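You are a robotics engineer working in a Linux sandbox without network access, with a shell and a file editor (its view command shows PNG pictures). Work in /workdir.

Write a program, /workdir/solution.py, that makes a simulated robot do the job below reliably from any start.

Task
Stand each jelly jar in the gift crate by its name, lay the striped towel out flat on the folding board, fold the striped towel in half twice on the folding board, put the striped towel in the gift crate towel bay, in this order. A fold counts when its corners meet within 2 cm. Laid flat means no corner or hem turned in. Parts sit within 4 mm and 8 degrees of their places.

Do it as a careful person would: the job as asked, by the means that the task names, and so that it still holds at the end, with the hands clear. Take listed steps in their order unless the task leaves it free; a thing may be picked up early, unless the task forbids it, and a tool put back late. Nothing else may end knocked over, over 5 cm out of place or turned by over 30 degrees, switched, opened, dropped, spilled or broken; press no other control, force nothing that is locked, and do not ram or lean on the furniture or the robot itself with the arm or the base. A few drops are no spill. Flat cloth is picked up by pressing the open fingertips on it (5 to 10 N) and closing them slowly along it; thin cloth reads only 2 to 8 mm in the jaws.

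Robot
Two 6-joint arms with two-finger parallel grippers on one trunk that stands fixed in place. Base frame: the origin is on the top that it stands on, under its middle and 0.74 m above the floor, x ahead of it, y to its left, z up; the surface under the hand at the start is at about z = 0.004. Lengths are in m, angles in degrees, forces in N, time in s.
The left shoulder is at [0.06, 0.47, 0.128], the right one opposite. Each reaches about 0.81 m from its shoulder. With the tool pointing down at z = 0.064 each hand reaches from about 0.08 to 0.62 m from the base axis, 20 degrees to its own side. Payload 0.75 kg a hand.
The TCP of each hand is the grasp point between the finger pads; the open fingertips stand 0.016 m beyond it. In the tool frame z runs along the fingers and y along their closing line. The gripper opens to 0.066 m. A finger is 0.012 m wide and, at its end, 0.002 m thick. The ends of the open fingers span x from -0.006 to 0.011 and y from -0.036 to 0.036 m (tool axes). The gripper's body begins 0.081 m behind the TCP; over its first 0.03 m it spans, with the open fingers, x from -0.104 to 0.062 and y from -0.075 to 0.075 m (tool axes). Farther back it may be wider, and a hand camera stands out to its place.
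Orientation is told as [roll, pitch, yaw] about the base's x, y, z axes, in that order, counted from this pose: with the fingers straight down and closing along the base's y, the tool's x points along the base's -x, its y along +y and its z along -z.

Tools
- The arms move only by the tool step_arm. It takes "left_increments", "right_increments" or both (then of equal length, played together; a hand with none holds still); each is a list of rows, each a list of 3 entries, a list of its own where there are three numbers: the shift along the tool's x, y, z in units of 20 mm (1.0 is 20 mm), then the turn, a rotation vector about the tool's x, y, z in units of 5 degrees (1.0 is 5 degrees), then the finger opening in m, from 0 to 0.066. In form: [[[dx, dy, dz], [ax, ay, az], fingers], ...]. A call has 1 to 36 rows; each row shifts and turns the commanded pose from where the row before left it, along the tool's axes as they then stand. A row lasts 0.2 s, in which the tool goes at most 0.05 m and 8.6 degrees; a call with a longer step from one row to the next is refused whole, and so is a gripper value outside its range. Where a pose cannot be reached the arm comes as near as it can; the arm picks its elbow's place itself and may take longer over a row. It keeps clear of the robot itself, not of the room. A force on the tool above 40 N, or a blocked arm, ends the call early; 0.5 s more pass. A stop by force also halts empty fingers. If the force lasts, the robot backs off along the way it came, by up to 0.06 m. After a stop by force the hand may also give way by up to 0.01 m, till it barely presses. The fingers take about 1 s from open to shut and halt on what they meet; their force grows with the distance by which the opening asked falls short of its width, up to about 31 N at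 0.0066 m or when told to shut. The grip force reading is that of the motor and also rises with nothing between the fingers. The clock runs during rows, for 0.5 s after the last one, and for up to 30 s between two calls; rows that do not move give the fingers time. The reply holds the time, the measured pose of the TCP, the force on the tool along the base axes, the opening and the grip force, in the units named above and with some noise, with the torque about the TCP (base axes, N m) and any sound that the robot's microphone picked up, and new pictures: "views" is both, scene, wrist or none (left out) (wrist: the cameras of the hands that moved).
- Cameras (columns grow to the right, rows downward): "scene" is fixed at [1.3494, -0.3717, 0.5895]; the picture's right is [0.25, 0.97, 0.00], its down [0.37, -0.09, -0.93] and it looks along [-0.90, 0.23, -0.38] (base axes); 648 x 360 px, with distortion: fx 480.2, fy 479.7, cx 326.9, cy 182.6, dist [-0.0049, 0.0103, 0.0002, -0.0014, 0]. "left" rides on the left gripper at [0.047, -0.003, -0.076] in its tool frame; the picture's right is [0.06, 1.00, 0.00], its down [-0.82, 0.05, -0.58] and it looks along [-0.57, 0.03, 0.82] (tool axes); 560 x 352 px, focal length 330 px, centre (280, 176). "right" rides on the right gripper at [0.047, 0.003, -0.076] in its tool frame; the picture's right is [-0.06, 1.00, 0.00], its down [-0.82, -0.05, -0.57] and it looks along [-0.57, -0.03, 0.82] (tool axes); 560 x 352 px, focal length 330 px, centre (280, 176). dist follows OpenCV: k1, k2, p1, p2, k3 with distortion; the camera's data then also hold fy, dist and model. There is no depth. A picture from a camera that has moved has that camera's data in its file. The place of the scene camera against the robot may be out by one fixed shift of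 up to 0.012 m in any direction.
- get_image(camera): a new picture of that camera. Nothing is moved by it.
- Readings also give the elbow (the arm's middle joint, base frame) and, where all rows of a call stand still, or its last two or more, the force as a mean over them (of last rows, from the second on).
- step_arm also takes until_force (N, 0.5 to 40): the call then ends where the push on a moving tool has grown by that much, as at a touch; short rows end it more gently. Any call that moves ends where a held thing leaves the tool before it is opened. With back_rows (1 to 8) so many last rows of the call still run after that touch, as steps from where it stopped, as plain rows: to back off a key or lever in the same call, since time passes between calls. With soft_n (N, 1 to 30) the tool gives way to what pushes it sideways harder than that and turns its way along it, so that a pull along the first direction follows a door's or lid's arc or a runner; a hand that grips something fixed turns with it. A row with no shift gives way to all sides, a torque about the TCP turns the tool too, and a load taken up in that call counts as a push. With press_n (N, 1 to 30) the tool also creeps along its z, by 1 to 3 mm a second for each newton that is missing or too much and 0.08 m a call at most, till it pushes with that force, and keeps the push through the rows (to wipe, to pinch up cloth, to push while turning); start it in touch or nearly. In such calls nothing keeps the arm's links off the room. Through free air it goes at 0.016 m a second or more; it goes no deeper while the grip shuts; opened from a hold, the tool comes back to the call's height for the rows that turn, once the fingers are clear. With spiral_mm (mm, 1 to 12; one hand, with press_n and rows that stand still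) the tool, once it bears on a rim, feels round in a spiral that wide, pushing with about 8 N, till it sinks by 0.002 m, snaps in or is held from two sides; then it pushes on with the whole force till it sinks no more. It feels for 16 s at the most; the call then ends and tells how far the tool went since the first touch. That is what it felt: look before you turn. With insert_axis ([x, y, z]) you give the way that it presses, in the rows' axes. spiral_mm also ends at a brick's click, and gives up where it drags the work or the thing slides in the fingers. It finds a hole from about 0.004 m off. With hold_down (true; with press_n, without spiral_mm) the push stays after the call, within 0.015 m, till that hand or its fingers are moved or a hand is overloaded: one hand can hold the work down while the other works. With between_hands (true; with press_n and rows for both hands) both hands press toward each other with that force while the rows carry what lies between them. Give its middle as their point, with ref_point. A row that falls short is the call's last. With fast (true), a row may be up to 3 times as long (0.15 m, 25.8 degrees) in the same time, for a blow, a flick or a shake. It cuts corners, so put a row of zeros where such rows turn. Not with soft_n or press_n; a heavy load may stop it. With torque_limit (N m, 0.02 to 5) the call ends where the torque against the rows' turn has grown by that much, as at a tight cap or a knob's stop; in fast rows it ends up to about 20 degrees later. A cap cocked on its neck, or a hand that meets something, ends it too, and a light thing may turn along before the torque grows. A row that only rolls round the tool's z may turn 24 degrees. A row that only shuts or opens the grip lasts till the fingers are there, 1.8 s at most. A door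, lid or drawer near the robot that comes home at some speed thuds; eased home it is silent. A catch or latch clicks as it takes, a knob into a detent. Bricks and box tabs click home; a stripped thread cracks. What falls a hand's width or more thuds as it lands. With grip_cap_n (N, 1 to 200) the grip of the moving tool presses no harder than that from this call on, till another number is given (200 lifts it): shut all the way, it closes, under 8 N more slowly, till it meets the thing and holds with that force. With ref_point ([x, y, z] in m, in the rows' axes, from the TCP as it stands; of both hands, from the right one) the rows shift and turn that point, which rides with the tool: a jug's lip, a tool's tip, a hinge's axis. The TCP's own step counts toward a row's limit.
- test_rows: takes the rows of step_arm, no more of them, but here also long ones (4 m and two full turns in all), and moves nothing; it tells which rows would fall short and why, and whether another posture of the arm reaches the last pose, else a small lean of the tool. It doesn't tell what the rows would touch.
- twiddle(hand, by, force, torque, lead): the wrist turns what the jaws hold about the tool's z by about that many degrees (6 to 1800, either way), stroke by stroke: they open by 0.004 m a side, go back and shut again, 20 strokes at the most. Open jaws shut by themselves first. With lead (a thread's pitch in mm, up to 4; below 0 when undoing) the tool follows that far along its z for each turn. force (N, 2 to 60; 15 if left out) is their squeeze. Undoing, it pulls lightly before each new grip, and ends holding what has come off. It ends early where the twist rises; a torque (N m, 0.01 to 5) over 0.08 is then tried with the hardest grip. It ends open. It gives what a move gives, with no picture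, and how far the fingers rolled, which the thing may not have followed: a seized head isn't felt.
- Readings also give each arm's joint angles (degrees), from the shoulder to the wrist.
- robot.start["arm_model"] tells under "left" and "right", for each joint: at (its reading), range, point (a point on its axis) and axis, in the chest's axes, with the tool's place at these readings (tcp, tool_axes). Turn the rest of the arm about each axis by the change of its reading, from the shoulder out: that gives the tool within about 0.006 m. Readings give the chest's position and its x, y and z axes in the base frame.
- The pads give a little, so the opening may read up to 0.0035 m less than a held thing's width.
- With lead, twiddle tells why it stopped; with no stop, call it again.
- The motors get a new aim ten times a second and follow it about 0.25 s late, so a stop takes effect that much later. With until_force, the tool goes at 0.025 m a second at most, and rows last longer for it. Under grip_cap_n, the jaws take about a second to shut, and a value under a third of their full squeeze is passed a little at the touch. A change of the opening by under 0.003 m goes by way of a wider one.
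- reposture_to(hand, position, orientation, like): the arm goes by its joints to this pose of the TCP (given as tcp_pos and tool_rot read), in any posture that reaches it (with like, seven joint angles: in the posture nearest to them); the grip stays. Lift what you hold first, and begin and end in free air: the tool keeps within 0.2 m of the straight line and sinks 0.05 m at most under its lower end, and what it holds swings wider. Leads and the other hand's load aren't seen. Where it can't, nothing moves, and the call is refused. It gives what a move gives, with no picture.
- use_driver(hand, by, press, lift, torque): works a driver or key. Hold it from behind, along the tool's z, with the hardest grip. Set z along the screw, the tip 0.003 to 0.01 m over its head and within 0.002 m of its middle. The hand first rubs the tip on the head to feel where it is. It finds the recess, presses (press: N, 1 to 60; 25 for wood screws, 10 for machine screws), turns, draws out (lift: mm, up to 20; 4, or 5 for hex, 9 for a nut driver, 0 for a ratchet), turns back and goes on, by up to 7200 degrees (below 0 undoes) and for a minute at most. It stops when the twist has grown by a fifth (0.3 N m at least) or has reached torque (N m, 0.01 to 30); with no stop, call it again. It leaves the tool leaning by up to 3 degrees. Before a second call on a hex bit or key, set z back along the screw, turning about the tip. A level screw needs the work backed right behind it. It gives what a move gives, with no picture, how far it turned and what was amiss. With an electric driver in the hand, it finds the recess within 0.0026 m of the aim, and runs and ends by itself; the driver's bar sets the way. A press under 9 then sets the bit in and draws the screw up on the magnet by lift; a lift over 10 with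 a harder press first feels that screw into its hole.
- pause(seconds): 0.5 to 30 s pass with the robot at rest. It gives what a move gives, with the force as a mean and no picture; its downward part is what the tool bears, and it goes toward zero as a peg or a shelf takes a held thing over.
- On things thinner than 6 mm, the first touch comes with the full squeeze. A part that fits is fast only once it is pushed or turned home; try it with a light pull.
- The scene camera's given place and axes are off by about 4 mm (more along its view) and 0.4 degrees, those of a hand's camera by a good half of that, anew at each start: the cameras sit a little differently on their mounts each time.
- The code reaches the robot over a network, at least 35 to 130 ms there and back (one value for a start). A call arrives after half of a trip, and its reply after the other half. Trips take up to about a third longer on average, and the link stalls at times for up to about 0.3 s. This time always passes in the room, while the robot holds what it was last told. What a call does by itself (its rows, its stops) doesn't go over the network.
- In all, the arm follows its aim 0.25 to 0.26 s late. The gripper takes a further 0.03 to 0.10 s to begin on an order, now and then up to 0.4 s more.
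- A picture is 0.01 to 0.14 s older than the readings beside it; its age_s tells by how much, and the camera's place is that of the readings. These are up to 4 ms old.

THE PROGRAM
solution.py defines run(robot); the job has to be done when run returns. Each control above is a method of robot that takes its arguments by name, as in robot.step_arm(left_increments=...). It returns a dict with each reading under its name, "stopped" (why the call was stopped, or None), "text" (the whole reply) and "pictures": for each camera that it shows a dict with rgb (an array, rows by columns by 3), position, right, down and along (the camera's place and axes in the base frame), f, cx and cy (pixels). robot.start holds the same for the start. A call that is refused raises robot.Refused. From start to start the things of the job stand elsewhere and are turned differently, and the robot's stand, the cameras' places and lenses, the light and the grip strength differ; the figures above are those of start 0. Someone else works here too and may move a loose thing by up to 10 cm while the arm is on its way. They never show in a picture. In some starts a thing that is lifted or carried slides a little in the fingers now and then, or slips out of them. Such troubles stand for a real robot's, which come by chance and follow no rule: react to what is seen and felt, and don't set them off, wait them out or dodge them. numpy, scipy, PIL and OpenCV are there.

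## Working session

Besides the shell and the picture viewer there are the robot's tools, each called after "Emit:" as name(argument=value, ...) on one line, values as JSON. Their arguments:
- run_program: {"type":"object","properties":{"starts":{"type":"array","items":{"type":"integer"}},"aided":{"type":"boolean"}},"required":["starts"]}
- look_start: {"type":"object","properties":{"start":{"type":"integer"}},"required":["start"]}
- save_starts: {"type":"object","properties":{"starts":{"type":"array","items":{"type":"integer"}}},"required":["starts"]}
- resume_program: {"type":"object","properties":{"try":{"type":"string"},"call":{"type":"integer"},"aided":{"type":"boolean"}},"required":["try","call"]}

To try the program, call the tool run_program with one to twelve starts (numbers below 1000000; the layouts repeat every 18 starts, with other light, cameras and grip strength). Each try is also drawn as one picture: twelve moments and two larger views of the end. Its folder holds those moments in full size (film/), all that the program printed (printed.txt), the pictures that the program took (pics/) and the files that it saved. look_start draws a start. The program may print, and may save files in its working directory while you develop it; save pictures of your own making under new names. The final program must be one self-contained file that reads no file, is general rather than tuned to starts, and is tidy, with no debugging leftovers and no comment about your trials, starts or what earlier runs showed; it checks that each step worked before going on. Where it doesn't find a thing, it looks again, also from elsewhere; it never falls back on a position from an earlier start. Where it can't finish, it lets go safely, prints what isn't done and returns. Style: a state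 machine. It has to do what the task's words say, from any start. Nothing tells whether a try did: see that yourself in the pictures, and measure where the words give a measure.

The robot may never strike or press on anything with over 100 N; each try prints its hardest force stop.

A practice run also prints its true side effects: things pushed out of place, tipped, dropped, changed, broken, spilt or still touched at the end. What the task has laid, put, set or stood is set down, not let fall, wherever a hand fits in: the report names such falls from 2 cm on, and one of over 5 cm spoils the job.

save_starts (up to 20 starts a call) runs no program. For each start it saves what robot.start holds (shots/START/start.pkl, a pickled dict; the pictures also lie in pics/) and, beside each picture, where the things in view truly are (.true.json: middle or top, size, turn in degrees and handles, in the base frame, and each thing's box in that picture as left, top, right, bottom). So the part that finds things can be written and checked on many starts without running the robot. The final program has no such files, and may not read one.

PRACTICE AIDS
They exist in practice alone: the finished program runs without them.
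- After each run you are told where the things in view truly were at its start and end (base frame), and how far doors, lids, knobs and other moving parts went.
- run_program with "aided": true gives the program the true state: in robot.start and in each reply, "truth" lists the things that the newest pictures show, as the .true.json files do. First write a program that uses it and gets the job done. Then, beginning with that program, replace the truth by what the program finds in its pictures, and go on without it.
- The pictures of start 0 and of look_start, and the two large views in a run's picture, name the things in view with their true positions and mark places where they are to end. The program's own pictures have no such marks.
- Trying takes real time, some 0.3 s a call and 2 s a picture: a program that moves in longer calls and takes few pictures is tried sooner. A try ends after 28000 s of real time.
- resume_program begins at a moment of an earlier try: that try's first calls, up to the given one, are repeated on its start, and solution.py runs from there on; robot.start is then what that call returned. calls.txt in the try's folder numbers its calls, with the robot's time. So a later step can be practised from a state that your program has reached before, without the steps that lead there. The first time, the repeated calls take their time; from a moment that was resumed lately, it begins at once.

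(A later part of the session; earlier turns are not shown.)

```bash
cd /workdir/dev; cat parts/40_outline.py parts/50_cloth.py parts/60_spread.py
```

```text
# ---------------------------------------------------------------- seeing the towel

# A point of the outline that sticks out. `flaw` tells in degrees how far it is from a true corner of the
# towel, which is square and has one edge, the long one, along the stripes.
Tip = namedtuple("Tip", "at inward angle flaw long_edge")


def finger_mask(views):
    """The pixels that the open fingers cover: those that are dark in all these views of one hand."""
    dark = np.max([view.rgb.max(axis=2) for view in views], axis=0) < 95
    return cv2.dilate(cv2.morphologyEx(np.uint8(dark), cv2.MORPH_OPEN, disc(2)), disc(5)) > 0


def biggest_part(mask, counted):
    """The connected part of a mask that has the most counted cells, without holes."""
    parts, count = ndimage.label(mask)
    if not count:
        return np.zeros(mask.shape, bool)
    return ndimage.binary_fill_holes(parts == 1 + np.bincount(parts[counted], minlength=2)[1:].argmax())


def stripes_in(rgb, where):
    """Heading of the stripes in a raster, and how well they agree on it (0 to 1)."""
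    whiteness = ndimage.gaussian_filter(np.minimum((rgb[..., 0] + 4) / (rgb[..., 2] + 4), 1), 1.0)
    along_rows, along_columns = (slope[where] for slope in np.gradient(whiteness))
    slopes = (along_rows + 1j * along_columns) ** 2
    return np.degrees(np.angle(slopes.sum())) / 2 + 90, abs(slopes.sum()) / max(abs(slopes).sum(), 1e-9)


class Hanging:
    """The towel as the scene camera sees it hang from the hands, on the upright plane (y, z) through them."""

    def __init__(self, view, hands):
        middle = np.mean(hands, axis=0)
        grid = Grid((middle[1], middle[2] / 2 + 0.02), (0.2, middle[2] / 2), 0.002)
        points = np.insert(grid.points(), 0, middle[0], axis=-1)
        self.rgb = view.colours(view.project(points))
        red, green, blue = np.moveaxis(ndimage.gaussian_filter(self.rgb, (1, 1, 0)), -1, 0)
        before_pole = abs(unit((points - view.at)[..., :2]) @ [view.at[1], -view.at[0]]) < 0.022
        blue = (blue > np.where(before_pole, 1.9, 1.15) * red + 6) & (blue > green)
        joined = cv2.morphologyEx(np.uint8(blue), cv2.MORPH_CLOSE, disc(7)) > 0
        self.mask = joined & biggest_part(cv2.dilate(np.uint8(joined), disc(13)), blue)
        y, z = grid.place(np.argwhere(self.mask)).T
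        self.length = middle[2] - z.min(initial=middle[2]) + 0.012         # with the white hem
        self.sag = middle[2] - z[abs(y - middle[1]) < 0.015].max(initial=0.0)
        self.stripes = wrap(stripes_in(self.rgb, cv2.erode(np.uint8(self.mask), disc(5)) > 0)[0], 180)


class Outline:
    """The towel as seen from above, from one or more views. Where views overlap, the first counts."""

    def __init__(self, views, centre, half=0.35, z=BOARD_TOP + 0.002, cell=0.001):
        self.grid = Grid(centre, half, cell)
        self.rgb = np.zeros(self.grid.shape + (3,), np.float32)
        self.seen = np.zeros(self.grid.shape, bool)
        for view in views:
            pixels = view.project(at_height(self.grid.points(), z)).astype(np.float32)
            free = np.pad(np.ones(np.subtract(view.rgb.shape[:2], 4), np.uint8), 2)
            if view.arm:
                free[view.arm.fingers] = 0
            new = (cv2.remap(free, pixels, None, cv2.INTER_NEAREST) > 0) & ~self.seen
            self.rgb[new] = view.colours(pixels)[new]
            self.seen |= new
        red, green, blue = np.moveaxis(self.rgb + 4, -1, 0)
        self.blue = self.seen & (blue > 1.25 * red) & (blue > 1.05 * green) & (blue > 35)
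        self.blue = cv2.morphologyEx(np.uint8(self.blue), cv2.MORPH_OPEN, disc(1)) > 0
        from_blue = ndimage.distance_transform_edt(~self.blue) * cell
        table = (from_blue > 0.01) & (from_blue < 0.04) & is_table(self.rgb)
        palest_table = np.percentile((blue / red)[table], 98) if table.sum() > 50 else 0.0
        white = self.seen & (blue > max(0.76, palest_table + 0.05) * red) & (blue > 70)
        cloth = np.uint8(self.blue | (white & (from_blue < 0.01)))
        cloth = cv2.morphologyEx(cloth, cv2.MORPH_CLOSE, disc(round(0.003 / cell)))
        self.mask = biggest_part(cloth, self.blue)
        self.area = self.mask.sum() * cell ** 2
        self.points = self.grid.place(np.argwhere(self.mask))
        self.hidden = ndimage.distance_transform_edt(self.seen) * cell     # distance to what is not seen

    def border(self):
        """The outline's points in order, and whether each is a true edge rather than the end of the view."""
        contours, _ = cv2.findContours(np.uint8(self.mask), cv2.RETR_EXTERNAL, cv2.CHAIN_APPROX_NONE)
        index = max(contours, key=len)[:, 0, ::-1]
        return self.grid.place(index), self.hidden[tuple(index.T)] > 0.004

    def stripes(self, point, radius):
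        near = length(self.grid.points() - point) < radius
        return stripes_in(self.rgb, near & (cv2.erode(np.uint8(self.mask), disc(4)) > 0))

    def tips(self, radius=0.025):
        """The corners of the outline, best first."""
        if self.area < 0.001:
            return []
        points, true_edge = self.border()
        kernel = disc(round(radius / self.grid.cell)).astype(np.float32)
        cover = cv2.filter2D(np.float32(self.mask | ~self.seen), -1, kernel / kernel.sum())
        angles = 360 * self.grid.read(cover, points)
        sharpest = ndimage.minimum_filter1d(angles, round(1.6 * radius / self.grid.cell), mode="wrap")
        tips = []
        for i in sorted(np.flatnonzero((angles == sharpest) & (angles < 155) & true_edge), key=angles.__getitem__):
            if all(length(points[i] - tip.at) > 0.02 for tip in tips):
                tips.append(self.tip(np.roll(points, -i, axis=0)))
        return sorted(tips, key=lambda tip: tip.flaw)

    def tip(self, points):
        """The tip at the first of the outline's points, from the straight lines of its two edges."""
        middles, ways, bends = [], [], []
        for side in (points[:60], points[:-61:-1]):
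            away = np.maximum.accumulate(length(side - points[0]))
            edge = side[(away > 0.006) & (away < 0.036)] if away[-1] > 0.012 else side
            way, across = np.linalg.svd(edge - edge.mean(axis=0), full_matrices=False)[2]
            middles.append(edge.mean(axis=0))
            ways.append(way * np.sign(way @ (middles[-1] - points[0])))
            bends.append(np.std(edge @ across))
        angle = abs(wrap(heading(ways[0]) - heading(ways[1])))
        at = middles[0] + ways[0] * np.linalg.lstsq(np.transpose([ways[0], -ways[1]]), middles[1] - middles[0])[0][0]
        blunt = length(at - points[0])
        at = at if blunt < 0.006 else points[0]
        inward = unit(unit(middles[0] - at) + unit(middles[1] - at))
        stripes, clear = self.stripes(at + 0.02 * inward, 0.028)
        askew = [abs(wrap(heading(way) - stripes, 180)) for way in ways]
        flaw = 0.7 * abs(angle - 90) + min(askew) + 60 * (1 - clear) + 5000 * sum(bends) + 1000 * min(blunt, 0.01)
        return Tip(at, inward, angle, flaw, ways[int(np.argmin(askew))])
# ---------------------------------------------------------------- handling cloth

TOWEL = np.array([0.254, 0.354])        # across and along the stripes
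CLOTH_TOP = BOARD_TOP + 0.002

# A pinch: its place, the way its ridge runs into the cloth, and the shift of the hand while it closes.
Grip = namedtuple("Grip", "at inward shift opening", defaults=(np.zeros(2), 0.052))


def tip_grip(tip):
    """A pinch across a tip of any shape."""
    return Grip(tip.at + (0.038 if tip.flaw < 35 else 0.028) * tip.inward, tip.inward)


def corner_grip(tip, along):
    """A pinch that gathers the start of the corner's edge `along`, and leaves the rest of it where it lies."""
    across = unit(tip.inward - (tip.inward @ along) * along)
    return Grip(tip.at + 0.034 * along + 0.013 * across, across, 0.024 * along)


class Cloth:
    """Looking at the towel, pinching it, carrying it and letting it go."""

    PINCH_FORCE = 7
    MOST_LEAN = 22
    GATHERED = 0.06         # of an edge, by a corner grip

    def __init__(self, rig, board):
        self.rig, self.board = rig, board
        self.facing = {}        # hand -> its yaw less the heading from its pinch into the cloth
        self.shifts = {}        # hand -> its shift while it closed, in tool axes

    def overview(self, target, arm=None, distance=0.46, yaws=(90, -90), least_lean=-35):
        """The towel's outline from high above a point, with the longer side of the view along y."""
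        arm = arm or self.rig.right
        pose = arm.vantage(at_height(target, CLOTH_TOP), distance, arm.by_least_turn(yaws), least_lean)
        self.rig.travel(arm, pose, OPEN)
        return Outline([self.rig.look(arm)], target)

    def pinch_pose(self, arm, grip):
        """The pose for a pinch whose ridge runs into the cloth, or as nearly so as the arm reaches."""
        at = at_height(grip.at, BOARD_TOP)
        for askew in (0, 10, -10, 20, -20, 30, -30):
            yaw = min(heading(grip.inward) + askew + np.array([0, 180]), key=lambda yaw: abs(arm.roll(at, yaw)))
            poses = [arm.level(at + at_height(shift, 0), yaw, self.MOST_LEAN if abs(askew) > 10 else 14)
                     for shift in (np.zeros(2), grip.shift)]
            if all(poses):
                return Pose(at, min(poses, key=lambda pose: -pose.axes[2, 2]).axes)
        return None

    def close_look(self, arm, tip, grip):
        """The same tip as the hand's camera sees it from close above. None if it is no longer there."""
        pose = self.pinch_pose(arm, grip)
        if pose is None:
            return None
        yaw, _ = yaw_and_lean(pose.axes)
        at = at_height((tip.at + grip.at) / 2 - 0.035 * toward(yaw), CLOTH_TOP) - 0.11 * pose.axes[:, 2]
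        self.rig.travel(arm, arm.level(at, yaw, 40) or arm.upright(at, yaw), OPEN)
        outline = Outline([self.rig.look(arm)], tip.at, 0.1)
        same = [other for other in outline.tips() if length(other.at - tip.at) < 0.025 and other.inward @ tip.inward > 0.5]
        if same:
            return min(same, key=lambda other: length(other.at - tip.at))
        still_there = outline.area and length(outline.border()[0] - tip.at).min() < 0.015
        return tip if still_there else None

    def pinch(self, grips):
        """Press the open fingertips on the cloth and close them along it. Tells whether all hands hold."""
        rig, arms = self.rig, list(grips)
        poses = {arm: self.pinch_pose(arm, grip) for arm, grip in grips.items()}
        if not all(poses.values()):
            return False
        yaws = {arm: yaw_and_lean(pose.axes)[0] for arm, pose in poses.items()}
        rig.move({arm: [Goal(*arm.upright(pose.at + 0.06 * UP, yaws[arm]), grips[arm].opening),
                        Goal(pose.at + 0.02 * UP, pose.axes)] for arm, pose in poses.items()})
        rig.settle(arms, 0.002, 2)
        rig.move({arm: [Goal(pose.at + 0.006 * UP)] for arm, pose in poses.items()}, speed=0.05)
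        rig.move({arm: [Goal()] for arm in arms}, least_rows=5, press_n=self.PINCH_FORCE)
        closing = {arm: [Goal(arm.goal.at + at_height(grips[arm].shift, 0), None, SHUT)] for arm in arms}
        if rig.move(closing, least_rows=8, rest=2, press_n=self.PINCH_FORCE):
            rig.move({arm: [Goal(opening=SHUT)] for arm in arms}, rest=3)
        for arm in arms:
            self.facing[arm] = yaws[arm] - heading(grips[arm].inward)
            self.shifts[arm] = at_height(grips[arm].shift, 0) @ poses[arm].axes
        rig.move({arm: [self.held(arm, arm.pose.at + 0.025 * UP, heading(grips[arm].inward))] for arm in arms}, speed=0.08)
        return all(map(self.holds, arms))

    @staticmethod
    def holds(arm):
        return arm.opening == SHUT and arm.width > 0.0006

    def held(self, arm, at, inward):
        """The pose in which a hand's pinch is at this place with its cloth leading off toward `inward`."""
        roll = np.clip(arm.roll(at, inward + self.facing[arm]), -160, 160)
        return (at[2] < 0.03 and arm.level(at, arm.bearing(at) + roll, 35)) or arm.upright(at, arm.bearing(at) + roll)

    def carry(self, ways, speed=0.2):
        """Take each hand's pinch along its (x, y, z, inward) points. Tells whether all hands still hold."""
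        self.rig.move({arm: [self.held(arm, point[:3], point[3]) for point in way] for arm, way in ways.items()}, speed)
        return all(map(self.holds, ways))

    def release(self, arms, press=None):
        """Open and lift off, undoing the pinches so that the outer fingers draw the gathered cloth out."""
        shifts = {arm: at_height(arm.goal.axes @ self.shifts.pop(arm, np.zeros(3)), 0) for arm in arms}
        options = {"press_n": press} if press else {}
        if press:
            self.rig.move({arm: [Goal()] for arm in arms}, least_rows=4, **options)
        self.rig.move({arm: [Goal(arm.goal.at - shifts[arm], None, 0.05)] for arm in arms}, least_rows=5, rest=2, **options)
        self.rig.move({arm: [arm.upright(arm.goal.at + 0.06 * UP, yaw_and_lean(arm.goal.axes)[0])] for arm in arms},
                      speed=0.12)

    def put_down(self, arms):
        """Lower whatever the hands still hold onto the board and let go."""
        for arm in arms:
            if self.holds(arm):
                at = at_height(arm.goal.at, 0.02)
                at[0] = np.clip(at[0], *(self.board.centre[0] + np.array([-0.1, 0.08])))
                self.rig.go(arm, arm.upright(at, yaw_and_lean(arm.goal.axes)[0]), speed=0.15)
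        self.release(arms)

    def take(self, wanted):
        """Look closely at each hand's (tip, way to grip it) and pinch it. Returns the tips, or None."""
        tips = {arm: self.close_look(arm, tip, grip(tip)) for arm, (tip, grip) in wanted.items()}
        if not all(tips.values()):
            return None
        if self.pinch({arm: wanted[arm][1](tip) for arm, tip in tips.items()}):
            return tips
        self.put_down(list(tips))
        return None
# ---------------------------------------------------------------- spreading the towel

def edge_grip(way):
    """How to grip a corner so as to gather the start of its edge that leads about this way."""
    def grip(tip):
        edges = [toward(heading(tip.long_edge) + angle) for angle in (0, 90, 180, 270)]
        along = max(edges, key=lambda edge: edge @ way)
        return corner_grip(tip, along if tip.flaw < 35 and along @ way > 0.85 else way)
    return grip


class Rectangle:
    """The rectangle, square to the stripes, round a towel that lies open or folded."""

    def __init__(self, outline):
        yaw = wrap(outline.stripes(outline.points.mean(axis=0), 0.3)[0] - 90, 180)
        low, high = np.percentile(Frame(np.zeros(2), yaw).local(outline.points), [0.2, 99.8], axis=0)
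        self.frame, self.size = Frame(Frame(np.zeros(2), yaw).place((low + high) / 2), yaw), high - low
        self.corners = self.frame.corners(self.size / 2)        # from near right round to near left
        tips = outline.tips()
        self.tips = [min(tips, key=lambda tip: length(tip.at - corner)) for corner in self.corners]
        self.gaps = np.array([length(tip.at - corner) for tip, corner in zip(self.tips, self.corners)])
        self.across, self.along = toward(yaw), toward(yaw + 90)


class Spreader:
    """Gets the towel from a heap to flat, one handling at a time.

    However the towel hangs, its lowest point is a corner, and hung from that one it is the opposite corner.
    Held by those two and laid down it makes a triangle, which shows a third one. Held by a long edge it
    hangs, and lies, flat.
    """

    DIAGONAL = length(TOWEL)
    TIP_GRIP = 0.045        # of each edge, gathered by a pinch across a corner

    def __init__(self, cloth):
        self.cloth, self.rig, self.board = cloth, cloth.rig, cloth.board
        self.tried = []         # places of the tips that gave no hold
        self.trailed = None     # where the last drag is likely to have left a corner

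    def hang(self, tip):
        """Lift the towel by this tip with the right hand. Returns how far it hangs down, or None."""
        cloth, right = self.cloth, self.rig.right
        if not cloth.take({right: (tip, tip_grip)}):
            self.tried.append(tip.at)
            return None
        self.tried, inward = [], heading(tip.inward)
        easy = min((90, -90), key=lambda way: abs(wrap(way - inward)))
        if not cloth.carry({right: [(*right.goal.at[:2], 0.12, inward), (0.3, -0.4, 0.33, inward), (0.29, -0.42, 0.455, easy)]}):
            cloth.put_down([right])
            return None
        self.rig.go(right, Goal(), rest=3)
        return Hanging(self.rig.look(), [right.pose.at]).length

    def trail(self, x, y, sense, hang, low):
        """Brush the hanging tip over the table toward +y (1) or -y (-1), so that it comes to lie out behind."""
        path = [(0.0, hang + 0.02), (0.12, hang - 0.035), (0.25, max(hang - 0.15, 0.05))]
        path.append((0.25 + 0.65 * (path[-1][1] - low), low))
        self.trailed = np.array([x, y + sense * 0.07])
        way = [(x, y + sense * run, z, -90 * sense) for run, z in path]
        return self.cloth.carry({self.rig.right: [(x, y, max(hang + 0.03, 0.4), -90 * sense)] + way})

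    def hand_over(self, hang):
        """With the right hand on one corner, take the opposite one with the left. Tells whether both hold."""
        cloth, (left, right) = self.cloth, self.rig.arms
        if self.trail(0.23, min(self.board.centre[1] + 0.19, 0.03), -1, hang, 0.13):
            for _ in range(2):
                tips = cloth.overview(self.trailed, left, 0.28, (-90,), -10).tips()
                tips = [tip for tip in tips if length(tip.at - self.trailed) < 0.12 and tip.inward[1] < -0.3]
                if tips and cloth.take({left: (max(tips, key=lambda tip: tip.at[1]), tip_grip)}):
                    return cloth.holds(right)
        return False

    def lay(self, holds, sense, depth, end):
        """Lay what hangs `depth` below both hands toward +x (1) or -x (-1), till the hands are at x = `end`.

        `holds` gives each hand's y and the heading of its ridge.
        """
        start = 0.145 if sense > 0 else min(end + depth + 0.08, 0.48)
        here = np.mean([arm.goal.at[0] for arm in holds])
        rise = [(here, max(0.12, self.rig.left.goal.at[2])), ((here + start) / 2, depth + 0.05), (start, depth + 0.04)]
        descent = [(start + 0.04 * (end - start), depth + 0.02), (start + 0.3 * (end - start), depth - 0.025),
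                   (end - sense * 0.025, 0.035), (end, 0.013)]
        for path in (rise, descent):
            held = self.cloth.carry({arm: [(x, y, z, ridge) for x, z in path] for arm, (y, ridge) in holds.items()})
            if not held:
                return False
            self.rig.settle(list(holds), 0.003, 1)
            self.rig.look()
        return True

    def open_diagonal(self):
        """Lay the towel as a triangle, trade the right corner for the long edge's other end, and lay it flat."""
        cloth, (left, right) = self.cloth, self.rig.arms
        end = self.board.centre[1] + 0.165
        holds = {left: (end, -90), right: (end - self.DIAGONAL + 0.08, 90)}
        if not cloth.carry({arm: [(0.28, y, z, ridge) for z in (0.14, 0.28)] for arm, (y, ridge) in holds.items()}):
            return False
        # The flap whose long edge leads from the left hand has to come to lie on top.
        stripes = Hanging(self.rig.look(), [left.pose.at, right.pose.at]).stripes
        sense = -1 if stripes > 0 else 1
        x = 0.19 if sense < 0 else 0.41
        if not self.lay(holds, sense, 0.21, x):
            return False
        cloth.release([right])
        expected = np.array([x - sense * 0.19, end - 0.25])
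        for _ in range(2):
            tips = cloth.overview(np.array([0.3, end - 0.24]), distance=0.4).tips()
            tips = [tip for tip in tips if length(tip.at - expected) < 0.1]
            apex = min(tips, key=lambda tip: tip.flaw + 500 * length(tip.at - expected), default=None)
            dbg('APEX', stripes, expected, apex)
            if apex:
                long_edge = heading(left.goal.at[:2] - apex.at)
                way = toward(long_edge - 90 * sense) if ACROSS else toward(long_edge)
                if cloth.take({right: (apex, edge_grip(way))}):
                    return self.lay_flat(-sense, self.TIP_GRIP, -90 + 35 * sense)
        return False

    def lay_flat(self, sense, left_gathered=None, left_ridge=None):
        """Lay the towel by the long edge that the hands hold."""
        cloth, (left, right) = self.cloth, self.rig.arms
        along, across = (0.016, cloth.GATHERED) if ACROSS else (cloth.GATHERED, 0.013)
        middle = np.maximum(self.board.centre + [0.005, 0.008], [0.275, -1])
        holds = {arm: (middle[1] + arm.side * (TOWEL[1] / 2 - along - 0.002), -90 * arm.side if ACROSS else 90 + 90 * sense)
                 for arm in (left, right)}
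        if left_gathered:
            holds[left] = (middle[1] + TOWEL[1] / 2 - left_gathered, left_ridge)
            across = min(across, 0.045)
        if not self.lay(holds, sense, TOWEL[0] - across, middle[0] + sense * (TOWEL[0] / 2 - across)):
            return False
        cloth.release([left, right], PRESS)
        return True

    def doubt(self, tip):
        return tip.flaw + 60 * sum(length(tip.at - at) < 0.03 for at in self.tried)

    def open_edge(self, tips):
        """The best pair of corners that show a whole long edge across the board, with the sense to lay it in."""
        left, right = self.rig.arms
        choices = []
        for a in tips:
            for b in tips:
                along = unit(a.at - b.at)
                across = toward(heading(along) - 90) * np.sign(a.inward @ toward(heading(along) - 90))
                fits = (0.28 < length(a.at - b.at) < 0.38 and along[1] > 0.6 and b.inward @ across > 0.2
                        and a.long_edge @ along < -0.8 and b.long_edge @ along > 0.8)
                wanted = {left: (a, edge_grip(across if ACROSS else -along)), right: (b, edge_grip(across if ACROSS else along))}
                if fits and all(self.cloth.pinch_pose(arm, grip(tip)) for arm, (tip, grip) in wanted.items()):
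                    choices.append((self.doubt(a) + self.doubt(b), wanted, -int(np.sign(across[0]))))
        return min((choice for choice in choices if choice[0] < 110), key=lambda choice: choice[0], default=[None] * 3)[1:]

    def handle(self, outline):
        """Do the most useful thing to the towel as it lies. Tells whether it was flat already."""
        cloth, (left, right) = self.cloth, self.rig.arms
        tips = outline.tips()
        dbg('HANDLE', round(outline.area / TOWEL.prod(), 2), [(t.at, round(t.flaw)) for t in tips])
        if outline.area > 0.85 * TOWEL.prod():
            box = Rectangle(outline)
            dbg('OPEN', box.frame, box.size, np.round(box.gaps, 3), [round(t.flaw) for t in box.tips])
            if box.gaps.max() < 0.016 and (abs(box.size - TOWEL) < 0.025).all():
                return True
        trailed, self.trailed = self.trailed, None
        wanted, sense = self.open_edge(tips if outline.area > 0.58 * TOWEL.prod() else [])
        if wanted:
            if not cloth.take(wanted):
                self.tried += [tip.at for tip, _ in wanted.values()]
            elif not self.lay_flat(sense):
                cloth.put_down([left, right])
            return False
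        tips = [tip for tip in tips if cloth.pinch_pose(right, tip_grip(tip))]
        middle = outline.points.mean(axis=0)
        hang = self.hang(min(tips, key=lambda tip: self.doubt(tip) + (
            -500 * length(tip.at - middle) if trailed is None else 1000 * length(tip.at - trailed))))
        dbg('HANG', hang)
        if hang and hang > self.DIAGONAL - 0.07:
            if not (self.hand_over(hang) and self.open_diagonal()):
                cloth.put_down([left, right])
            self.trailed = None
        elif hang:
            self.trail(0.3, min(self.board.centre[1] - 0.24, -0.38), 1, hang, 0.015)
            cloth.release([right])
        return False
```

```bash
cd /workdir/dev; cat e6.py debug.py common.py build.py show.py ov.py zv.py t3.py
```

```text
exec(open('/workdir/dev/common.py').read())
PRESS=3 if START%2 else None
ACROSS=START%3!=0
def TRUE(rig,f):
    t=rig.robot.truth.get(f+' jelly jar'); return t and (t['centre'],t['tilt'],t['foot_top_z'])
def pairs(rig):
    C=true_corners(rig); return 'pairs 0-1 %.3f 2-3 %.3f | 0-3 %.3f 1-2 %.3f'%tuple(length(C[a]-C[b]) for a,b in((0,1),(2,3),(0,3),(1,2)))
def fold1(cloth,box,short,zend,peak=0.095):
    rig=cloth.rig; L,R=rig.arms
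    tips=cloth.take({L:(box.tips[3],edge_grip(-box.along)),R:(box.tips[0],edge_grip(box.along))})
    if not tips: return False
    ways={}
    for a,k in((L,2),(R,1)):
        s=a.goal.at[:2]; e=box.tips[k].at-short*box.across-a.side*cloth.GATHERED*box.along
        ways[a]=[(*(s+u*(e-s)),z,box.frame.yaw) for u,z in((0.1,0.05),(0.3,peak*0.9),(0.5,peak),(0.7,peak*0.8),(0.9,zend+0.015),(1,zend))]
    cloth.carry({a:w[:3] for a,w in ways.items()},0.12); rig.look(); rig.look(R)
    cloth.carry({a:w[3:] for a,w in ways.items()},0.12); rig.settle([L,R],0.003,1); rig.look(); rig.look(R)
    cloth.release([L,R]); rig.look(R); rig.park(L)
    return True
def fold2(cloth,box,short,zend,peak=0.13):
    rig=cloth.rig; L,R=rig.arms; way=box.along
    s=box.frame.centre-way*(box.size[1]/2-0.014); e=box.frame.centre+way*(box.size[1]/2-short)
    if not cloth.pinch({R:Grip(s,way,np.zeros(2),0.062)}): cloth.put_down([R]); return False
    rig.look(R); h=heading(way)
    P=[cloth.held(R,[*(s+u*(e-s)),z],h) for u,z in((0.1,0.05),(0.3,peak*0.9),(0.5,peak),(0.7,peak*0.8),(0.9,zend+0.02),(1,zend))]
    rig.go(R,*P[:3],speed=0.12); rig.look()
    rig.go(R,*P[3:],speed=0.12); rig.look(); rig.look(R)
    cloth.release([R]); return True
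def stow(cloth,o,bay):
    rig=cloth.rig; L,R=rig.arms; lo,hi=np.percentile(o.points,[1,99],axis=0); rig.park(R)
    if not cloth.pinch({L:Grip(np.array([lo[0]+0.02,(lo[1]+hi[1])/2+0.01]),toward(-90),np.zeros(2),0.066)}): cloth.put_down([L]); return False
    x,y=L.goal.at[:2]; cloth.carry({L:[(x+0.02,y,0.08,-90),(x+0.03,y,0.17,-90)]},0.1); rig.look(); rig.look(L)
    cloth.carry({L:[(*bay,0.17,-45),(bay[0],bay[1]+0.07,0.15,0),(bay[0],bay[1]+0.065,0.11,0),(bay[0],bay[1]+0.02,0.06,0),(bay[0],bay[1]-0.025,0.02,0)]},0.1); rig.look()
    cloth.release([L]); cloth.overview(bay,L,0.35,(0,)); return True
def towel(robot,rig,board):
    L,R=rig.arms; cloth=Cloth(rig,board); sp=Spreader(cloth)
    for it in range(8):
        if robot.t>330: return
        if it: rig.look()
        at=np.array(robot.truth['striped towel']['centre'][:2])
        o=cloth.overview(at,distance=0.35,yaws=(0,45,-45,90)) if board.local(at)[1]<-0.17 else cloth.overview(board.place([0,0])*0.5+at*0.5)
        if sp.handle(o): print('FLAT after',it); break
        if L.goal.at[1]<0.35: rig.park(L)
    else: return
    box=Rectangle(o); dbg('FLAT',pairs(rig),true_corners(rig),box.corners)
    if not fold1(cloth,box,0.03,(0.015,0.03)[START//2%2]): return
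    o=cloth.overview(board.place([0.03,0])); print('fold1',pairs(rig)); box=Rectangle(o); dbg('FOLD1',pairs(rig),box.size)
    if not fold2(cloth,box,0.03,0.025): return
    o=cloth.overview(board.place([0.03,0.03])); print('fold2',pairs(rig)); dbg('FOLD2',pairs(rig))
    stow(cloth,o,np.array(robot.truth['gift crate towel bay']['top'][:2])); dbg('STOW',pairs(rig))
def jars(robot,rig,board):
    L,R=rig.arms; J=Jars(rig,board); T=robot.truth
    for arm,t,yaws in((R,(0.08,-0.1),(90,)),(L,(0.33,0.3),(0,)),(L,(0.12,0.25),(-90,-45)),(L,(0.1,0.05),(-90,))):
        rig.travel(arm,arm.vantage(at_height(t,0.05),0.42,yaws),OPEN); rig.look(arm)
        if arm is R: rig.park(R)
    J.crate=Frame(np.array(T['gift crate']['centre'][:2]),T['gift crate']['yaw']-90); J.holes=dict(zip(HUES,range(4)))
    rig.travel(L,L.vantage(at_height(J.crate.place([0,0.1]),0.04),0.3,(0,))); rig.look(L)
    for f in HUES:
        for attempt in range(3):
            rig.look()
            for g in HUES:
                c=T[g+' jelly jar']['centre']
                if c[2]<0.035: J.places[g]=at_height(c,0.064)
            if c[2] and T[f+' jelly jar']['centre'][2]>0.035: J.places[f]=at_height(T[f+' jelly jar']['centre'],0.068)
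            G=J.grasps(f)
            if not G: dbg('NOGRASP',f); break
            arm,pose=G[0]; y,l=yaw_and_lean(pose.axes); dbg('GRASP',f,arm.name,y,l,J.clearance(arm,pose,f))
            rig.go(arm,Goal(at_height(arm.goal.at,max(arm.goal.at[2],0.14))))
            if not J.pick(f,arm,pose): continue
            if arm is R or length(l)>1:
                J.set_aside(f,arm)
                if arm is R: rig.park(R)
                continue
            ok=J.insert(f); dbg('INSERT',f,ok)
            if not ok and J.holds(L): J.carry(L,at_height(J.foot_at(L),J.CARRY_HEIGHT)); J.set_aside(f,L); continue
            J.let_go(L); v=rig.look(L); dbg('DONE',f,J.see_lid(v,f,at_height(J.crate.place(HOLES[J.holes[f]]),0.07),0.02),TRUE(rig,f)); break
    rig.park(L); rig.look()
@harness
def run(robot):
    rig=Rig(robot); board=survey(rig)
    for f in(towel,jars):
        try: f(robot,rig,board)
        except Exception as e: dbg(_tb.format_exc()); print('EXC',f.__name__,repr(e))
        rig.move({a:[Goal(opening=OPEN)] for a in rig.arms},rest=2); rig.park(*rig.arms)
import pickle as _pickle, time as _time, traceback as _tb, sys as _sys
np.set_printoptions(precision=4,suppress=True,linewidth=200)
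_F=open('dbg.txt','w')
def dbg(*a):
    _F.write(' '.join(str(x) for x in a)+'\n'); _F.flush()
class Spy:
    def __init__(s,robot):
        s._r=robot; s.start=robot.start; s.Refused=robot.Refused; s.n=0; s.t=0; s.truth={}; s.log=[]; s.views=[]; s._take(robot.start)
    def _take(s,r):
        for t in r.get('truth',[]) or []: s.truth[t['name']]=t
        s.t=r.get('time',s.t)
    def __getattr__(s,name):
        f=getattr(s._r,name)
        def g(**kw):
            r=f(**kw); s.n+=1; s._take(r); s.last=r
            fr=_sys._getframe(1); names=[]
            while fr and len(names)<3:
                if fr.f_code.co_name not in('move','go','look','<dictcomp>','<genexpr>','_look'): names.append(fr.f_code.co_name)
                fr=fr.f_back
            s.where='<'.join(names)
            if name=='get_image':
                t=s.truth.get('striped towel',{}) if r.get('truth') else {}
                dbg('#%d t%.0f PIC%d'%(s.n,s.t,len(s.views)),kw['camera'],s.where,t.get('own_corners',''),t.get('lies_open',''),t.get('top_z',''))
            else:
                hs=[h for h in('left','right') if h+'_increments' in kw or kw.get('hand')==h]
                dbg('#%d t%.0f'%(s.n,s.t),s.where,{k:v for k,v in kw.items() if 'incr' not in k and k!='views'} or '',*['%s%d %s %s F%s w%s'%(h[0].upper(),len(kw.get(h+'_increments',[])),r[h+'_tcp_pos'],r[h+'_tool_rot'],r[h+'_ft_force'],r[h+'_grip_width']) for h in hs],r['stopped'] or '',*[l for l in r['text'].split('\n') if not l.startswith(('time','left_','right_','chest','left joints','right joints')) and l!=r['stopped']])
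            s.log.append({k:v for k,v in r.items() if k not in('pictures','text')})
            return r
        return g
_look0=Rig.look
def _look(self,arm=None,*a,**k):
    v=_look0(self,arm,*a,**k); r=self.robot
    r.views.append(dict(n=r.n,t=r.t,where=r.where,cam=arm.name if arm else 'scene',png=cv2.imencode('.png',v.rgb)[1],view={k:(tuple(x) if k=='told' else x) for k,x in v.__dict__.items() if k not in('rgb','arm') and not k.startswith('_')},
        truth={t['name']:t for t in r.last.get('truth',[]) or []},poses={x.name:(*x.pose,x.width) for x in self.arms},errors={x.name:x.errors for x in self.arms}))
    return v
Rig.look=_look
def harness(fn):
    def run(robot):
        s=Spy(robot); t0=_time.time()
        try: fn(s)
        except Exception as e:
            dbg(_tb.format_exc()); print('EXC',repr(e))
        finally:
            dbg('real time',round(_time.time()-t0))
            _pickle.dump(dict(views=s.views,log=s.log,start={k:v for k,v in robot.start.items() if k!='pictures'}),open('dump.pkl','wb'))
    return run
def draw(o,name,pts=(),tips=True):
    im=np.uint8(o.rgb[...,::-1]).copy()
    cs,_=cv2.findContours(np.uint8(o.mask),cv2.RETR_EXTERNAL,cv2.CHAIN_APPROX_NONE); cv2.drawContours(im,cs,-1,(0,255,0),1)
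    px=lambda p:tuple(int(round(x)) for x in o.grid.index(p)[::-1])
    for t in (o.tips() if tips else []):
        cv2.line(im,px(t.at),px(t.at+0.025*t.inward),(0,0,255),2); cv2.line(im,px(t.at),px(t.at+0.03*t.long_edge),(0,255,255),2); cv2.putText(im,'%d'%t.flaw,px(t.at-0.02*t.inward),0,0.6,(255,0,255),2)
    for p in pts: cv2.circle(im,px(np.asarray(p)),5,(0,255,255),2)
    cv2.imwrite('o_%s.png'%name,im)
import os
START=int(os.getcwd().split('start')[-1].split('_')[0]) if 'start' in os.getcwd() else -1
def survey(rig):
    scene=rig.look(); board=find_board(scene); views=[scene]
    L,R=rig.left,rig.right
    rig.park(L,R)
    for arm,plan in((L,[(-105,0,.35,.1),(-75,15,.35,0),(-60,0,.42,.1)]),(R,[(-15,-25,.35,0),(90,15,.35,-.05),(150,-35,.35,-.05)])):
        for yaw,lean,dist,dy in plan:
            rig.travel(arm,arm.viewpoint(at_height(board.place([0,dy]),BOARD_TOP),yaw,lean,dist)); views.append(rig.look(arm))
        if arm is L: rig.park(arm)
        arm.fingers=finger_mask(views[-3:])
    board,n=calibrate(rig,views,board)
    dbg('board',board,n)
    return board
def true_corners(rig):
    return np.array(rig.robot.truth['striped towel']['own_corners'])
def restore(rig,name):
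    import glob,re
    r,s=name.split('_'); d=glob.glob('/workdir/runs/%03d_*start%s'%(int(r),s))[0]
    if os.path.exists(d+'/state.pkl'): st=_pickle.load(open(d+'/state.pkl','rb'))
    else:
        D=_pickle.load(open(d+'/dump.pkl','rb')); V=D['views']
        class W: pass
        def w(v): x=W(); x.rgb=cv2.imdecode(v['png'],1); return x
        m=re.search(r'board Frame\(centre=array\(\[(.*),(.*)\]\), yaw=np.float64\((.*?)\)',open(d+'/dbg.txt').read())
        st=dict(errors=V[-1]['errors'],fingers={n:finger_mask([w(v) for v in V if v['cam']==n][:3]) for n in('left','right')},board=([float(m[1]),float(m[2])],float(m[3])))
    for a in rig.arms:
        a.errors=st['errors'][a.name]; a.fingers=st['fingers'][a.name]; a.goal=a.pose; a.opening=SHUT if a.width<0.02 else a.width
    _pickle.dump(st,open('state.pkl','wb'))
    return Frame(np.array(st['board'][0]),st['board'][1])
"""build.py [exp]: concatenates parts into solution.py; with an experiment file it adds the debug wrapper."""
import glob,sys,os
D=os.path.dirname(os.path.abspath(__file__))
def core(): return "\n\n".join(open(f).read() for f in sorted(glob.glob(D+'/parts/*.py')))
if __name__=='__main__':
    s=core(); open(D+'/core.py','w').write(s)
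    if len(sys.argv)>1 and sys.argv[1]!='final':
        s+="\n\n"+open(D+'/debug.py').read()+"\n\n"+open(D+'/'+sys.argv[1]).read()
    if len(sys.argv)>1:
        compile(s,'solution.py','exec'); open(D+'/../solution.py','w').write(s); print(len(s.splitlines()),'lines')
"""show.py run_start [pics a-b or list] [cols] [scale] [cam]"""
import sys,glob,pickle,cv2,numpy as np
from mont import montage
def load(name):
    r,s=name.split('_'); return pickle.load(open(glob.glob('/workdir/runs/%03d_*start%s/dump.pkl'%(int(r),s))[0],'rb'))
def rgb(v): return cv2.imdecode(v['png'],1)
if __name__=='__main__':
    ims=[];lab=[]
    for name in sys.argv[1].split(','):
        V=load(name)['views']; idx=[]
        for p in (sys.argv[2] if len(sys.argv)>2 else '7:').split(','):
            if ':' in p: a,b=p.split(':'); idx+=list(range(len(V)))[slice(int(a) if a else None,int(b) if b else None)]
            elif p.lstrip('-').isdigit(): idx+=[int(p)%len(V)] if int(p)<len(V) else []
            else: idx+=[i for i,v in enumerate(V) if p in v['where']]
        for i in idx:
            if len(sys.argv)>5 and V[i]['cam'] not in sys.argv[5]: continue
            ims.append(rgb(V[i])[...,::-1]); lab.append('%s p%d t%.0f %s %s'%(name,i,V[i]['t'],V[i]['cam'][0],V[i]['where'].split('<')[0]))
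    montage(ims,int(sys.argv[3]) if len(sys.argv)>3 else 4,labels=lab,scale=float(sys.argv[4]) if len(sys.argv)>4 else 0.55)
"""ov.py run starts [where] [cols] [scale] [half]: outlines of the views whose caller matches"""
from t3 import *
import core
run=sys.argv[1]; where=sys.argv[3] if len(sys.argv)>3 else 'overview'; cols=int(sys.argv[4]) if len(sys.argv)>4 else 8; sc=float(sys.argv[5]) if len(sys.argv)>5 else 0.4
half=float(sys.argv[6]) if len(sys.argv)>6 else 0.25
ims=[];lab=[]
for s in sys.argv[2].split(','):
    k=0
    for i,w in enumerate(views_of('%s_%s'%(run,s))):
        if any(x in w.rec['where'] for x in where.split(',')) and w.arm:
            t=w.rec['truth'].get('striped towel'); C=np.array(t['own_corners']) if t else []
            c=w.on_level([[280,176 if half>0.15 else 110]],0.006)[0]
            o=Outline([w],c,(half*0.85,half)); ims.append(drawn(o,C)); lab.append('%s p%d t%d'%(s,i,w.rec['t'])); k+=1
    while len(sys.argv[2].split(','))>1 and k%cols: ims.append(ims[-1]*0); lab.append(''); k+=1
montage(ims,cols,labels=lab,scale=sc)
"""zv.py run s:p,s:p cols cell half: rectified overviews with true corners"""
from t3 import *
ims=[];lab=[]; cell=float(sys.argv[4]); cache={}
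for sp in sys.argv[2].split(','):
    s,p=sp.split(':'); V=cache.setdefault(s,None) or views_of('%s_%s'%(sys.argv[1],s)); cache[s]=V; w=V[int(p)]
    t=w.rec['truth'].get('striped towel'); C=np.array(t['own_corners']); g=Grid((C.max(0)+C.min(0))/2,eval(sys.argv[5]) if len(sys.argv)>5 else (0.15,0.2),cell)
    im=np.uint8(w.from_above(g,0.006))[...,::-1].copy()
    for c in C:
        q=tuple(int(x) for x in g.index(w.on_level(w.project(c),0.006))[::-1]); cv2.circle(im,q,4,(0,0,255),1); cv2.putText(im,'%.0f'%(c[2]*1e3),q,0,0.45,(0,0,255),1)
    ims.append(im); lab.append('%s open %.2f top %.0f'%(sp,t['lies_open'],1e3*t['top_z']))
montage(ims,int(sys.argv[3]),labels=lab)
import sys,glob,pickle,types
from core import *
from show import load,rgb
from mont import montage
def views_of(name):
    D=load(name); st=D['start']; arms={n:Arm(n,st) for n in('left','right')}; V=[]
    for v in D['views']:
        w=View.__new__(View); w.__dict__.update(v['view']); w.told=Pose(*w.told); w.rgb=rgb(v); w.arm=arms.get(v['cam']); w.rec=v; V.append(w)
    for a in arms.values():
        m=[w for w in V if w.arm is a][:3]
        f=glob.glob('/workdir/runs/%03d_*start%s/state.pkl'%(int(name.split('_')[0]),name.split('_')[1]))
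        if f: a.fingers=pickle.load(open(f[0],'rb'))['fingers'][a.name]
        elif len(m)==3: a.fingers=finger_mask(m)
    return V
def drawn(o,pts=()):
    im=np.uint8(o.rgb[...,::-1]).copy()
    cs,_=cv2.findContours(np.uint8(o.mask),cv2.RETR_EXTERNAL,cv2.CHAIN_APPROX_NONE); cv2.drawContours(im,cs,-1,(0,255,0),1)
    px=lambda p:tuple(int(round(x)) for x in o.grid.index(p)[::-1])
    for t in o.tips():
        cv2.line(im,px(t.at),px(t.at+0.025*t.inward),(0,0,255),2); cv2.line(im,px(t.at),px(t.at+0.03*t.long_edge),(0,255,255),2); cv2.putText(im,'%d'%t.flaw,px(t.at-0.02*t.inward),0,0.7,(255,0,255),2)
    for p in pts: cv2.circle(im,px(np.asarray(p)),5,(0,255,255),2)
    return im
if __name__=='__main__':
    ims=[]
    import time
    for n in '8_2 8_4 8_8 8_14 8_17'.split():
        for w in views_of(n):
            if 'peek' in w.rec['where'] and len(ims)<24:
                t=w.rec['truth'].get('striped towel'); C=np.array(t['own_corners']); t0=time.time()
                o=Outline([w],w.on_level([[280,176]],0.006)[0],0.2); ims.append(drawn(o,C)); dt=time.time()-t0
    print(dt); montage(ims,6,scale=0.65)
```

```bash
cd /workdir/dev; python ov.py 12 1,2,4,5,7,10,14,16 'overview<towel' 7 0.4; cat hv.py mont.py fake.py t4.py
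```

```text
"""hv.py run starts where cols: crops of the scene picture round the hanging towel, with true corners"""
from t3 import *
ims=[];lab=[]
for s in sys.argv[2].split(','):
    for i,w in enumerate(views_of('%s_%s'%(sys.argv[1],s))):
        hands=[p[0] for p in w.rec['poses'].values() if p[2]<0.02]
        if not w.arm and hands and min(h[2] for h in hands)>0.15 and any(x in w.rec['where'] for x in sys.argv[3].split(',')):
            h=Hanging(w,hands); m=np.mean(hands,axis=0); g=Grid((m[1],m[2]/2+0.02),(0.11 if len(hands)==1 else 0.24,m[2]/2+0.02),0.002)
            im=np.uint8(w.colours(w.project(np.insert(g.points(),0,m[0],axis=-1))))[...,::-1].copy()
            t=w.rec['truth'].get('striped towel'); C=np.array(t['own_corners']); tl=m[2]-C[:,2].min()
            for c in C:
                q=w.at+(c-w.at)*(m[0]-w.at[0])/(c[0]-w.at[0]); cv2.circle(im,tuple(int(x) for x in g.index(q[1:])[::-1]),3,(0,0,255),1)
            ims.append(np.ascontiguousarray(im.transpose(1,0,2)[::-1])); lab.append('%s p%d %.0f/%.0f %.0f'%(s,i,h.length*1e3,tl*1e3,1e3*length(C-hands[0]).min() if len(hands)==1 else h.stripes))
montage(ims[:48],int(sys.argv[4]),labels=lab,scale=float(sys.argv[5]))
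import cv2,glob,sys,numpy as np,os
def montage(ims,cols=2,out='/workdir/tmp/m.png',labels=None,scale=1.0):
    h=max(i.shape[0] for i in ims); w=max(i.shape[1] for i in ims)
    L=[]
    for k,i in enumerate(ims):
        c=np.zeros((h,w,3),np.uint8); c[:i.shape[0],:i.shape[1]]=i if i.ndim==3 else i[...,None]
        if scale!=1: c=cv2.resize(c,None,fx=scale,fy=scale,interpolation=cv2.INTER_AREA if scale<1 else cv2.INTER_CUBIC)
        if labels: cv2.putText(c,labels[k],(3,13),0,0.45,(0,0,0),3); cv2.putText(c,labels[k],(3,13),0,0.45,(255,255,255),1)
        L.append(c)
    while len(L)%cols: L.append(L[0]*0)
    cv2.imwrite(out,np.vstack([np.hstack(L[i:i+cols]) for i in range(0,len(L),cols)]))
if __name__=='__main__':
    run=glob.glob('/workdir/runs/%s*'%sys.argv[1])[0]
    pat=sys.argv[2] if len(sys.argv)>2 else ''
    a=int(sys.argv[3]) if len(sys.argv)>3 else 1; b=int(sys.argv[4]) if len(sys.argv)>4 else 99999
    cols=int(sys.argv[5]) if len(sys.argv)>5 else 3; sc=float(sys.argv[6]) if len(sys.argv)>6 else 0.7
    fs=[f for f in sorted(glob.glob(run+'/pics/*.png')) if pat in os.path.basename(f) and a<=int(os.path.basename(f).split('_')[0])<=b]
    montage([cv2.imread(f) for f in fs],cols,labels=[os.path.basename(f)[:-4] for f in fs],scale=sc); print(len(fs))
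"""A kinematic stand-in for the robot, to catch coding errors and reach problems before a run."""
import pickle,copy,numpy as np
from scipy.spatial.transform import Rotation
class Refused(Exception): pass
class Fake:
    Refused=Refused
    def __init__(s,core,start=2):
        s.c=core; s.start=pickle.load(open('/workdir/shots/%d/start.pkl'%start,'rb')); s.r=dict(s.start); s.arms={n:core.Arm(n,s.start) for n in('left','right')}
        s.p={n:[a.reading.at-0.016*a.reading.axes[:,2],a.reading.axes] for n,a in s.arms.items()}; s.t=0; s.verbose=False
    def step_arm(s,left_increments=None,right_increments=None,**k):
        for n,rows in(('left',left_increments),('right',right_increments)):
            if not rows: continue
            assert len(rows)<=36; at,ax=s.p[n]; a=s.arms[n]
            for i,(d,r,o) in enumerate(rows):
                assert np.linalg.norm(d)*0.02<=0.05 and np.linalg.norm(r)*5<=8.6,(n,d,r)
                at=at+ax@np.array(d)*0.02; ax=ax@s.c.spin(np.array(r)*5)
                P=s.c.Pose(at+0.016*ax[:,2],ax); j=a.inverse(P)
                if not((j>a.limits[:,0])&(j<a.limits[:,1])).all() or j[2]<20 or abs(j-s.r.get('_j'+n,j)).max()>25: print('!!',n,'row',i,P.at.round(3),j.round())
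                s.r['_j'+n]=j
            s.p[n]=[at,ax]
            s.r[n+'_tcp_pos']=at; s.r[n+'_tool_rot']=Rotation.from_matrix(ax@s.c.FINGERS_DOWN).as_euler('xyz',degrees=True); s.r[n+'_joint angles']=np.insert(j,2,0); s.r[n+'_grip_width']=max(o,getattr(s,'shut',0.002))
            if s.verbose: print(n,len(rows),P.at.round(3),np.round(s.c.yaw_and_lean(ax)[0]),round(s.c.length(s.c.yaw_and_lean(ax)[1])),j.round())
        s.t+=0.5+0.2*len(left_increments or right_increments); s.r['time']=s.t; s.r['stopped']=None
        return dict(s.r)
    def get_image(s,camera): return dict(s.r,pictures=s.start['pictures'])
import core,json,glob,sys; from core import *; from fake import Fake
core.dbg=dbg=lambda *a:None; core.PRESS=3
src=open('e6.py').read().split('@harness')[0].split('\n',3)[3]; exec(src); core.TRUE=lambda *a:None
if 'c' in sys.argv[1]:
  for c in[(0.31,-0.195),(0.26,-0.195),(0.31,-0.045)]:
   for core.ACROSS in(True,False):
    print('==',c,core.ACROSS)
    f=Fake(core); rig=Rig(f); L,R=rig.arms; board=Frame(np.array(c),0.); cloth=Cloth(rig,board); sp=Spreader(cloth)
    for a in rig.arms: a.fingers=np.zeros((352,560),bool)
    rig.park(L,R)
    T=lambda p,h,l=45:Tip(np.array(p),toward(h),90,10,toward(h+l))
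    cl=cloth.close_look; cloth.close_look=lambda arm,tip,g:(cl(arm,tip,g),tip)[1]
    ov=cloth.overview
    for h in range(0,360,90):
        sp.hang(T([0.35,-0.45],h)); sp.trail(0.3,min(c[1]-0.24,-0.38),1,0.36,0.015); cloth.release([R])
    for h,sense in((90,-1),(-90,1)):
        sp.hang(T([0.3,-0.35],h))
        cloth.overview=lambda t,*a,**k:(ov(t,*a,**k),type('o',(),{'tips':lambda s:[T(t,-90)]})())[1]
        print('over',sp.hand_over(0.42))
        cloth.overview=lambda t,*a,**k:(ov(t,*a,**k),type('o',(),{'tips':lambda s:[T([0.38,c[1]-0.085],170,-45) if sense<0 else T([0.22,c[1]-0.085],10,45)]})())[1]
        core.Hanging=lambda *a:type('h',(),dict(length=0.4,stripes=-sense))
        print('diag',sp.open_diagonal()); rig.park(L)
    cloth.overview=ov; B=np.maximum(board.centre+[0.005,0.008],[0.275,-1])
    y=toward(90); tips=[T(B+[-.127,-.177],45),T(B+[.127,-.177],135,-45),T(B+[.127,.177],-135),T(B+[-.127,.177],-45,-45)]
    for tt in([tips[0],tips[3]],tips[1:3]):
        w,s=sp.open_edge(tt); print('edge',s,end=' ')
        if w: cloth.take(w); sp.lay_flat(s)
    box=type('b',(),dict(tips=tips,along=y,across=toward(0),frame=Frame(B+[0.063,0],0),size=TOWEL))
    print(fold1(cloth,box,0.03,0.015),fold2(cloth,box,0.03,0.025),stow(cloth,type('o',(),dict(points=B+np.array([[0,0],[.127,.177]]))),board.centre+[0.035,0.337]),f.t)
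if 'j' in sys.argv[1]:
  for s in range(18):
    T={}
    for fn in glob.glob('/workdir/shots/%d/pics/*.true.json'%s):
        for t in json.load(open(fn))['things']: T[t['name']]=t
    f=Fake(core,s); f.truth=T; f.shut=0.043; rig=Rig(f); L,R=rig.arms; rig.park(L,R); out=[]
    Jars.see_lid=lambda self,v,fl,near,w:near; core.find_hole=lambda v,n:Circle(at_height(n,0.037),0,1)
    sa=Jars.set_aside
    def set_aside(self,fl,arm): sa(self,fl,arm); T[fl+' jelly jar']['centre']=[*self.places[fl][:2],0.036]
    Jars.set_aside=set_aside
    dbg=lambda *a:out.append('%s %s y%.0f l%.0f c%.0f'%(a[1][:2],a[2][0],a[3],length(a[4]),1e3*a[5]) if a[0]=='GRASP' else 'NONE' if a[0]=='NOGRASP' else '')
    jars(f,rig,Frame(np.array(T['folding board']['top'][:2]),0.)); print(s,' | '.join(x for x in out if x),round(f.t)); Jars.set_aside=sa
```

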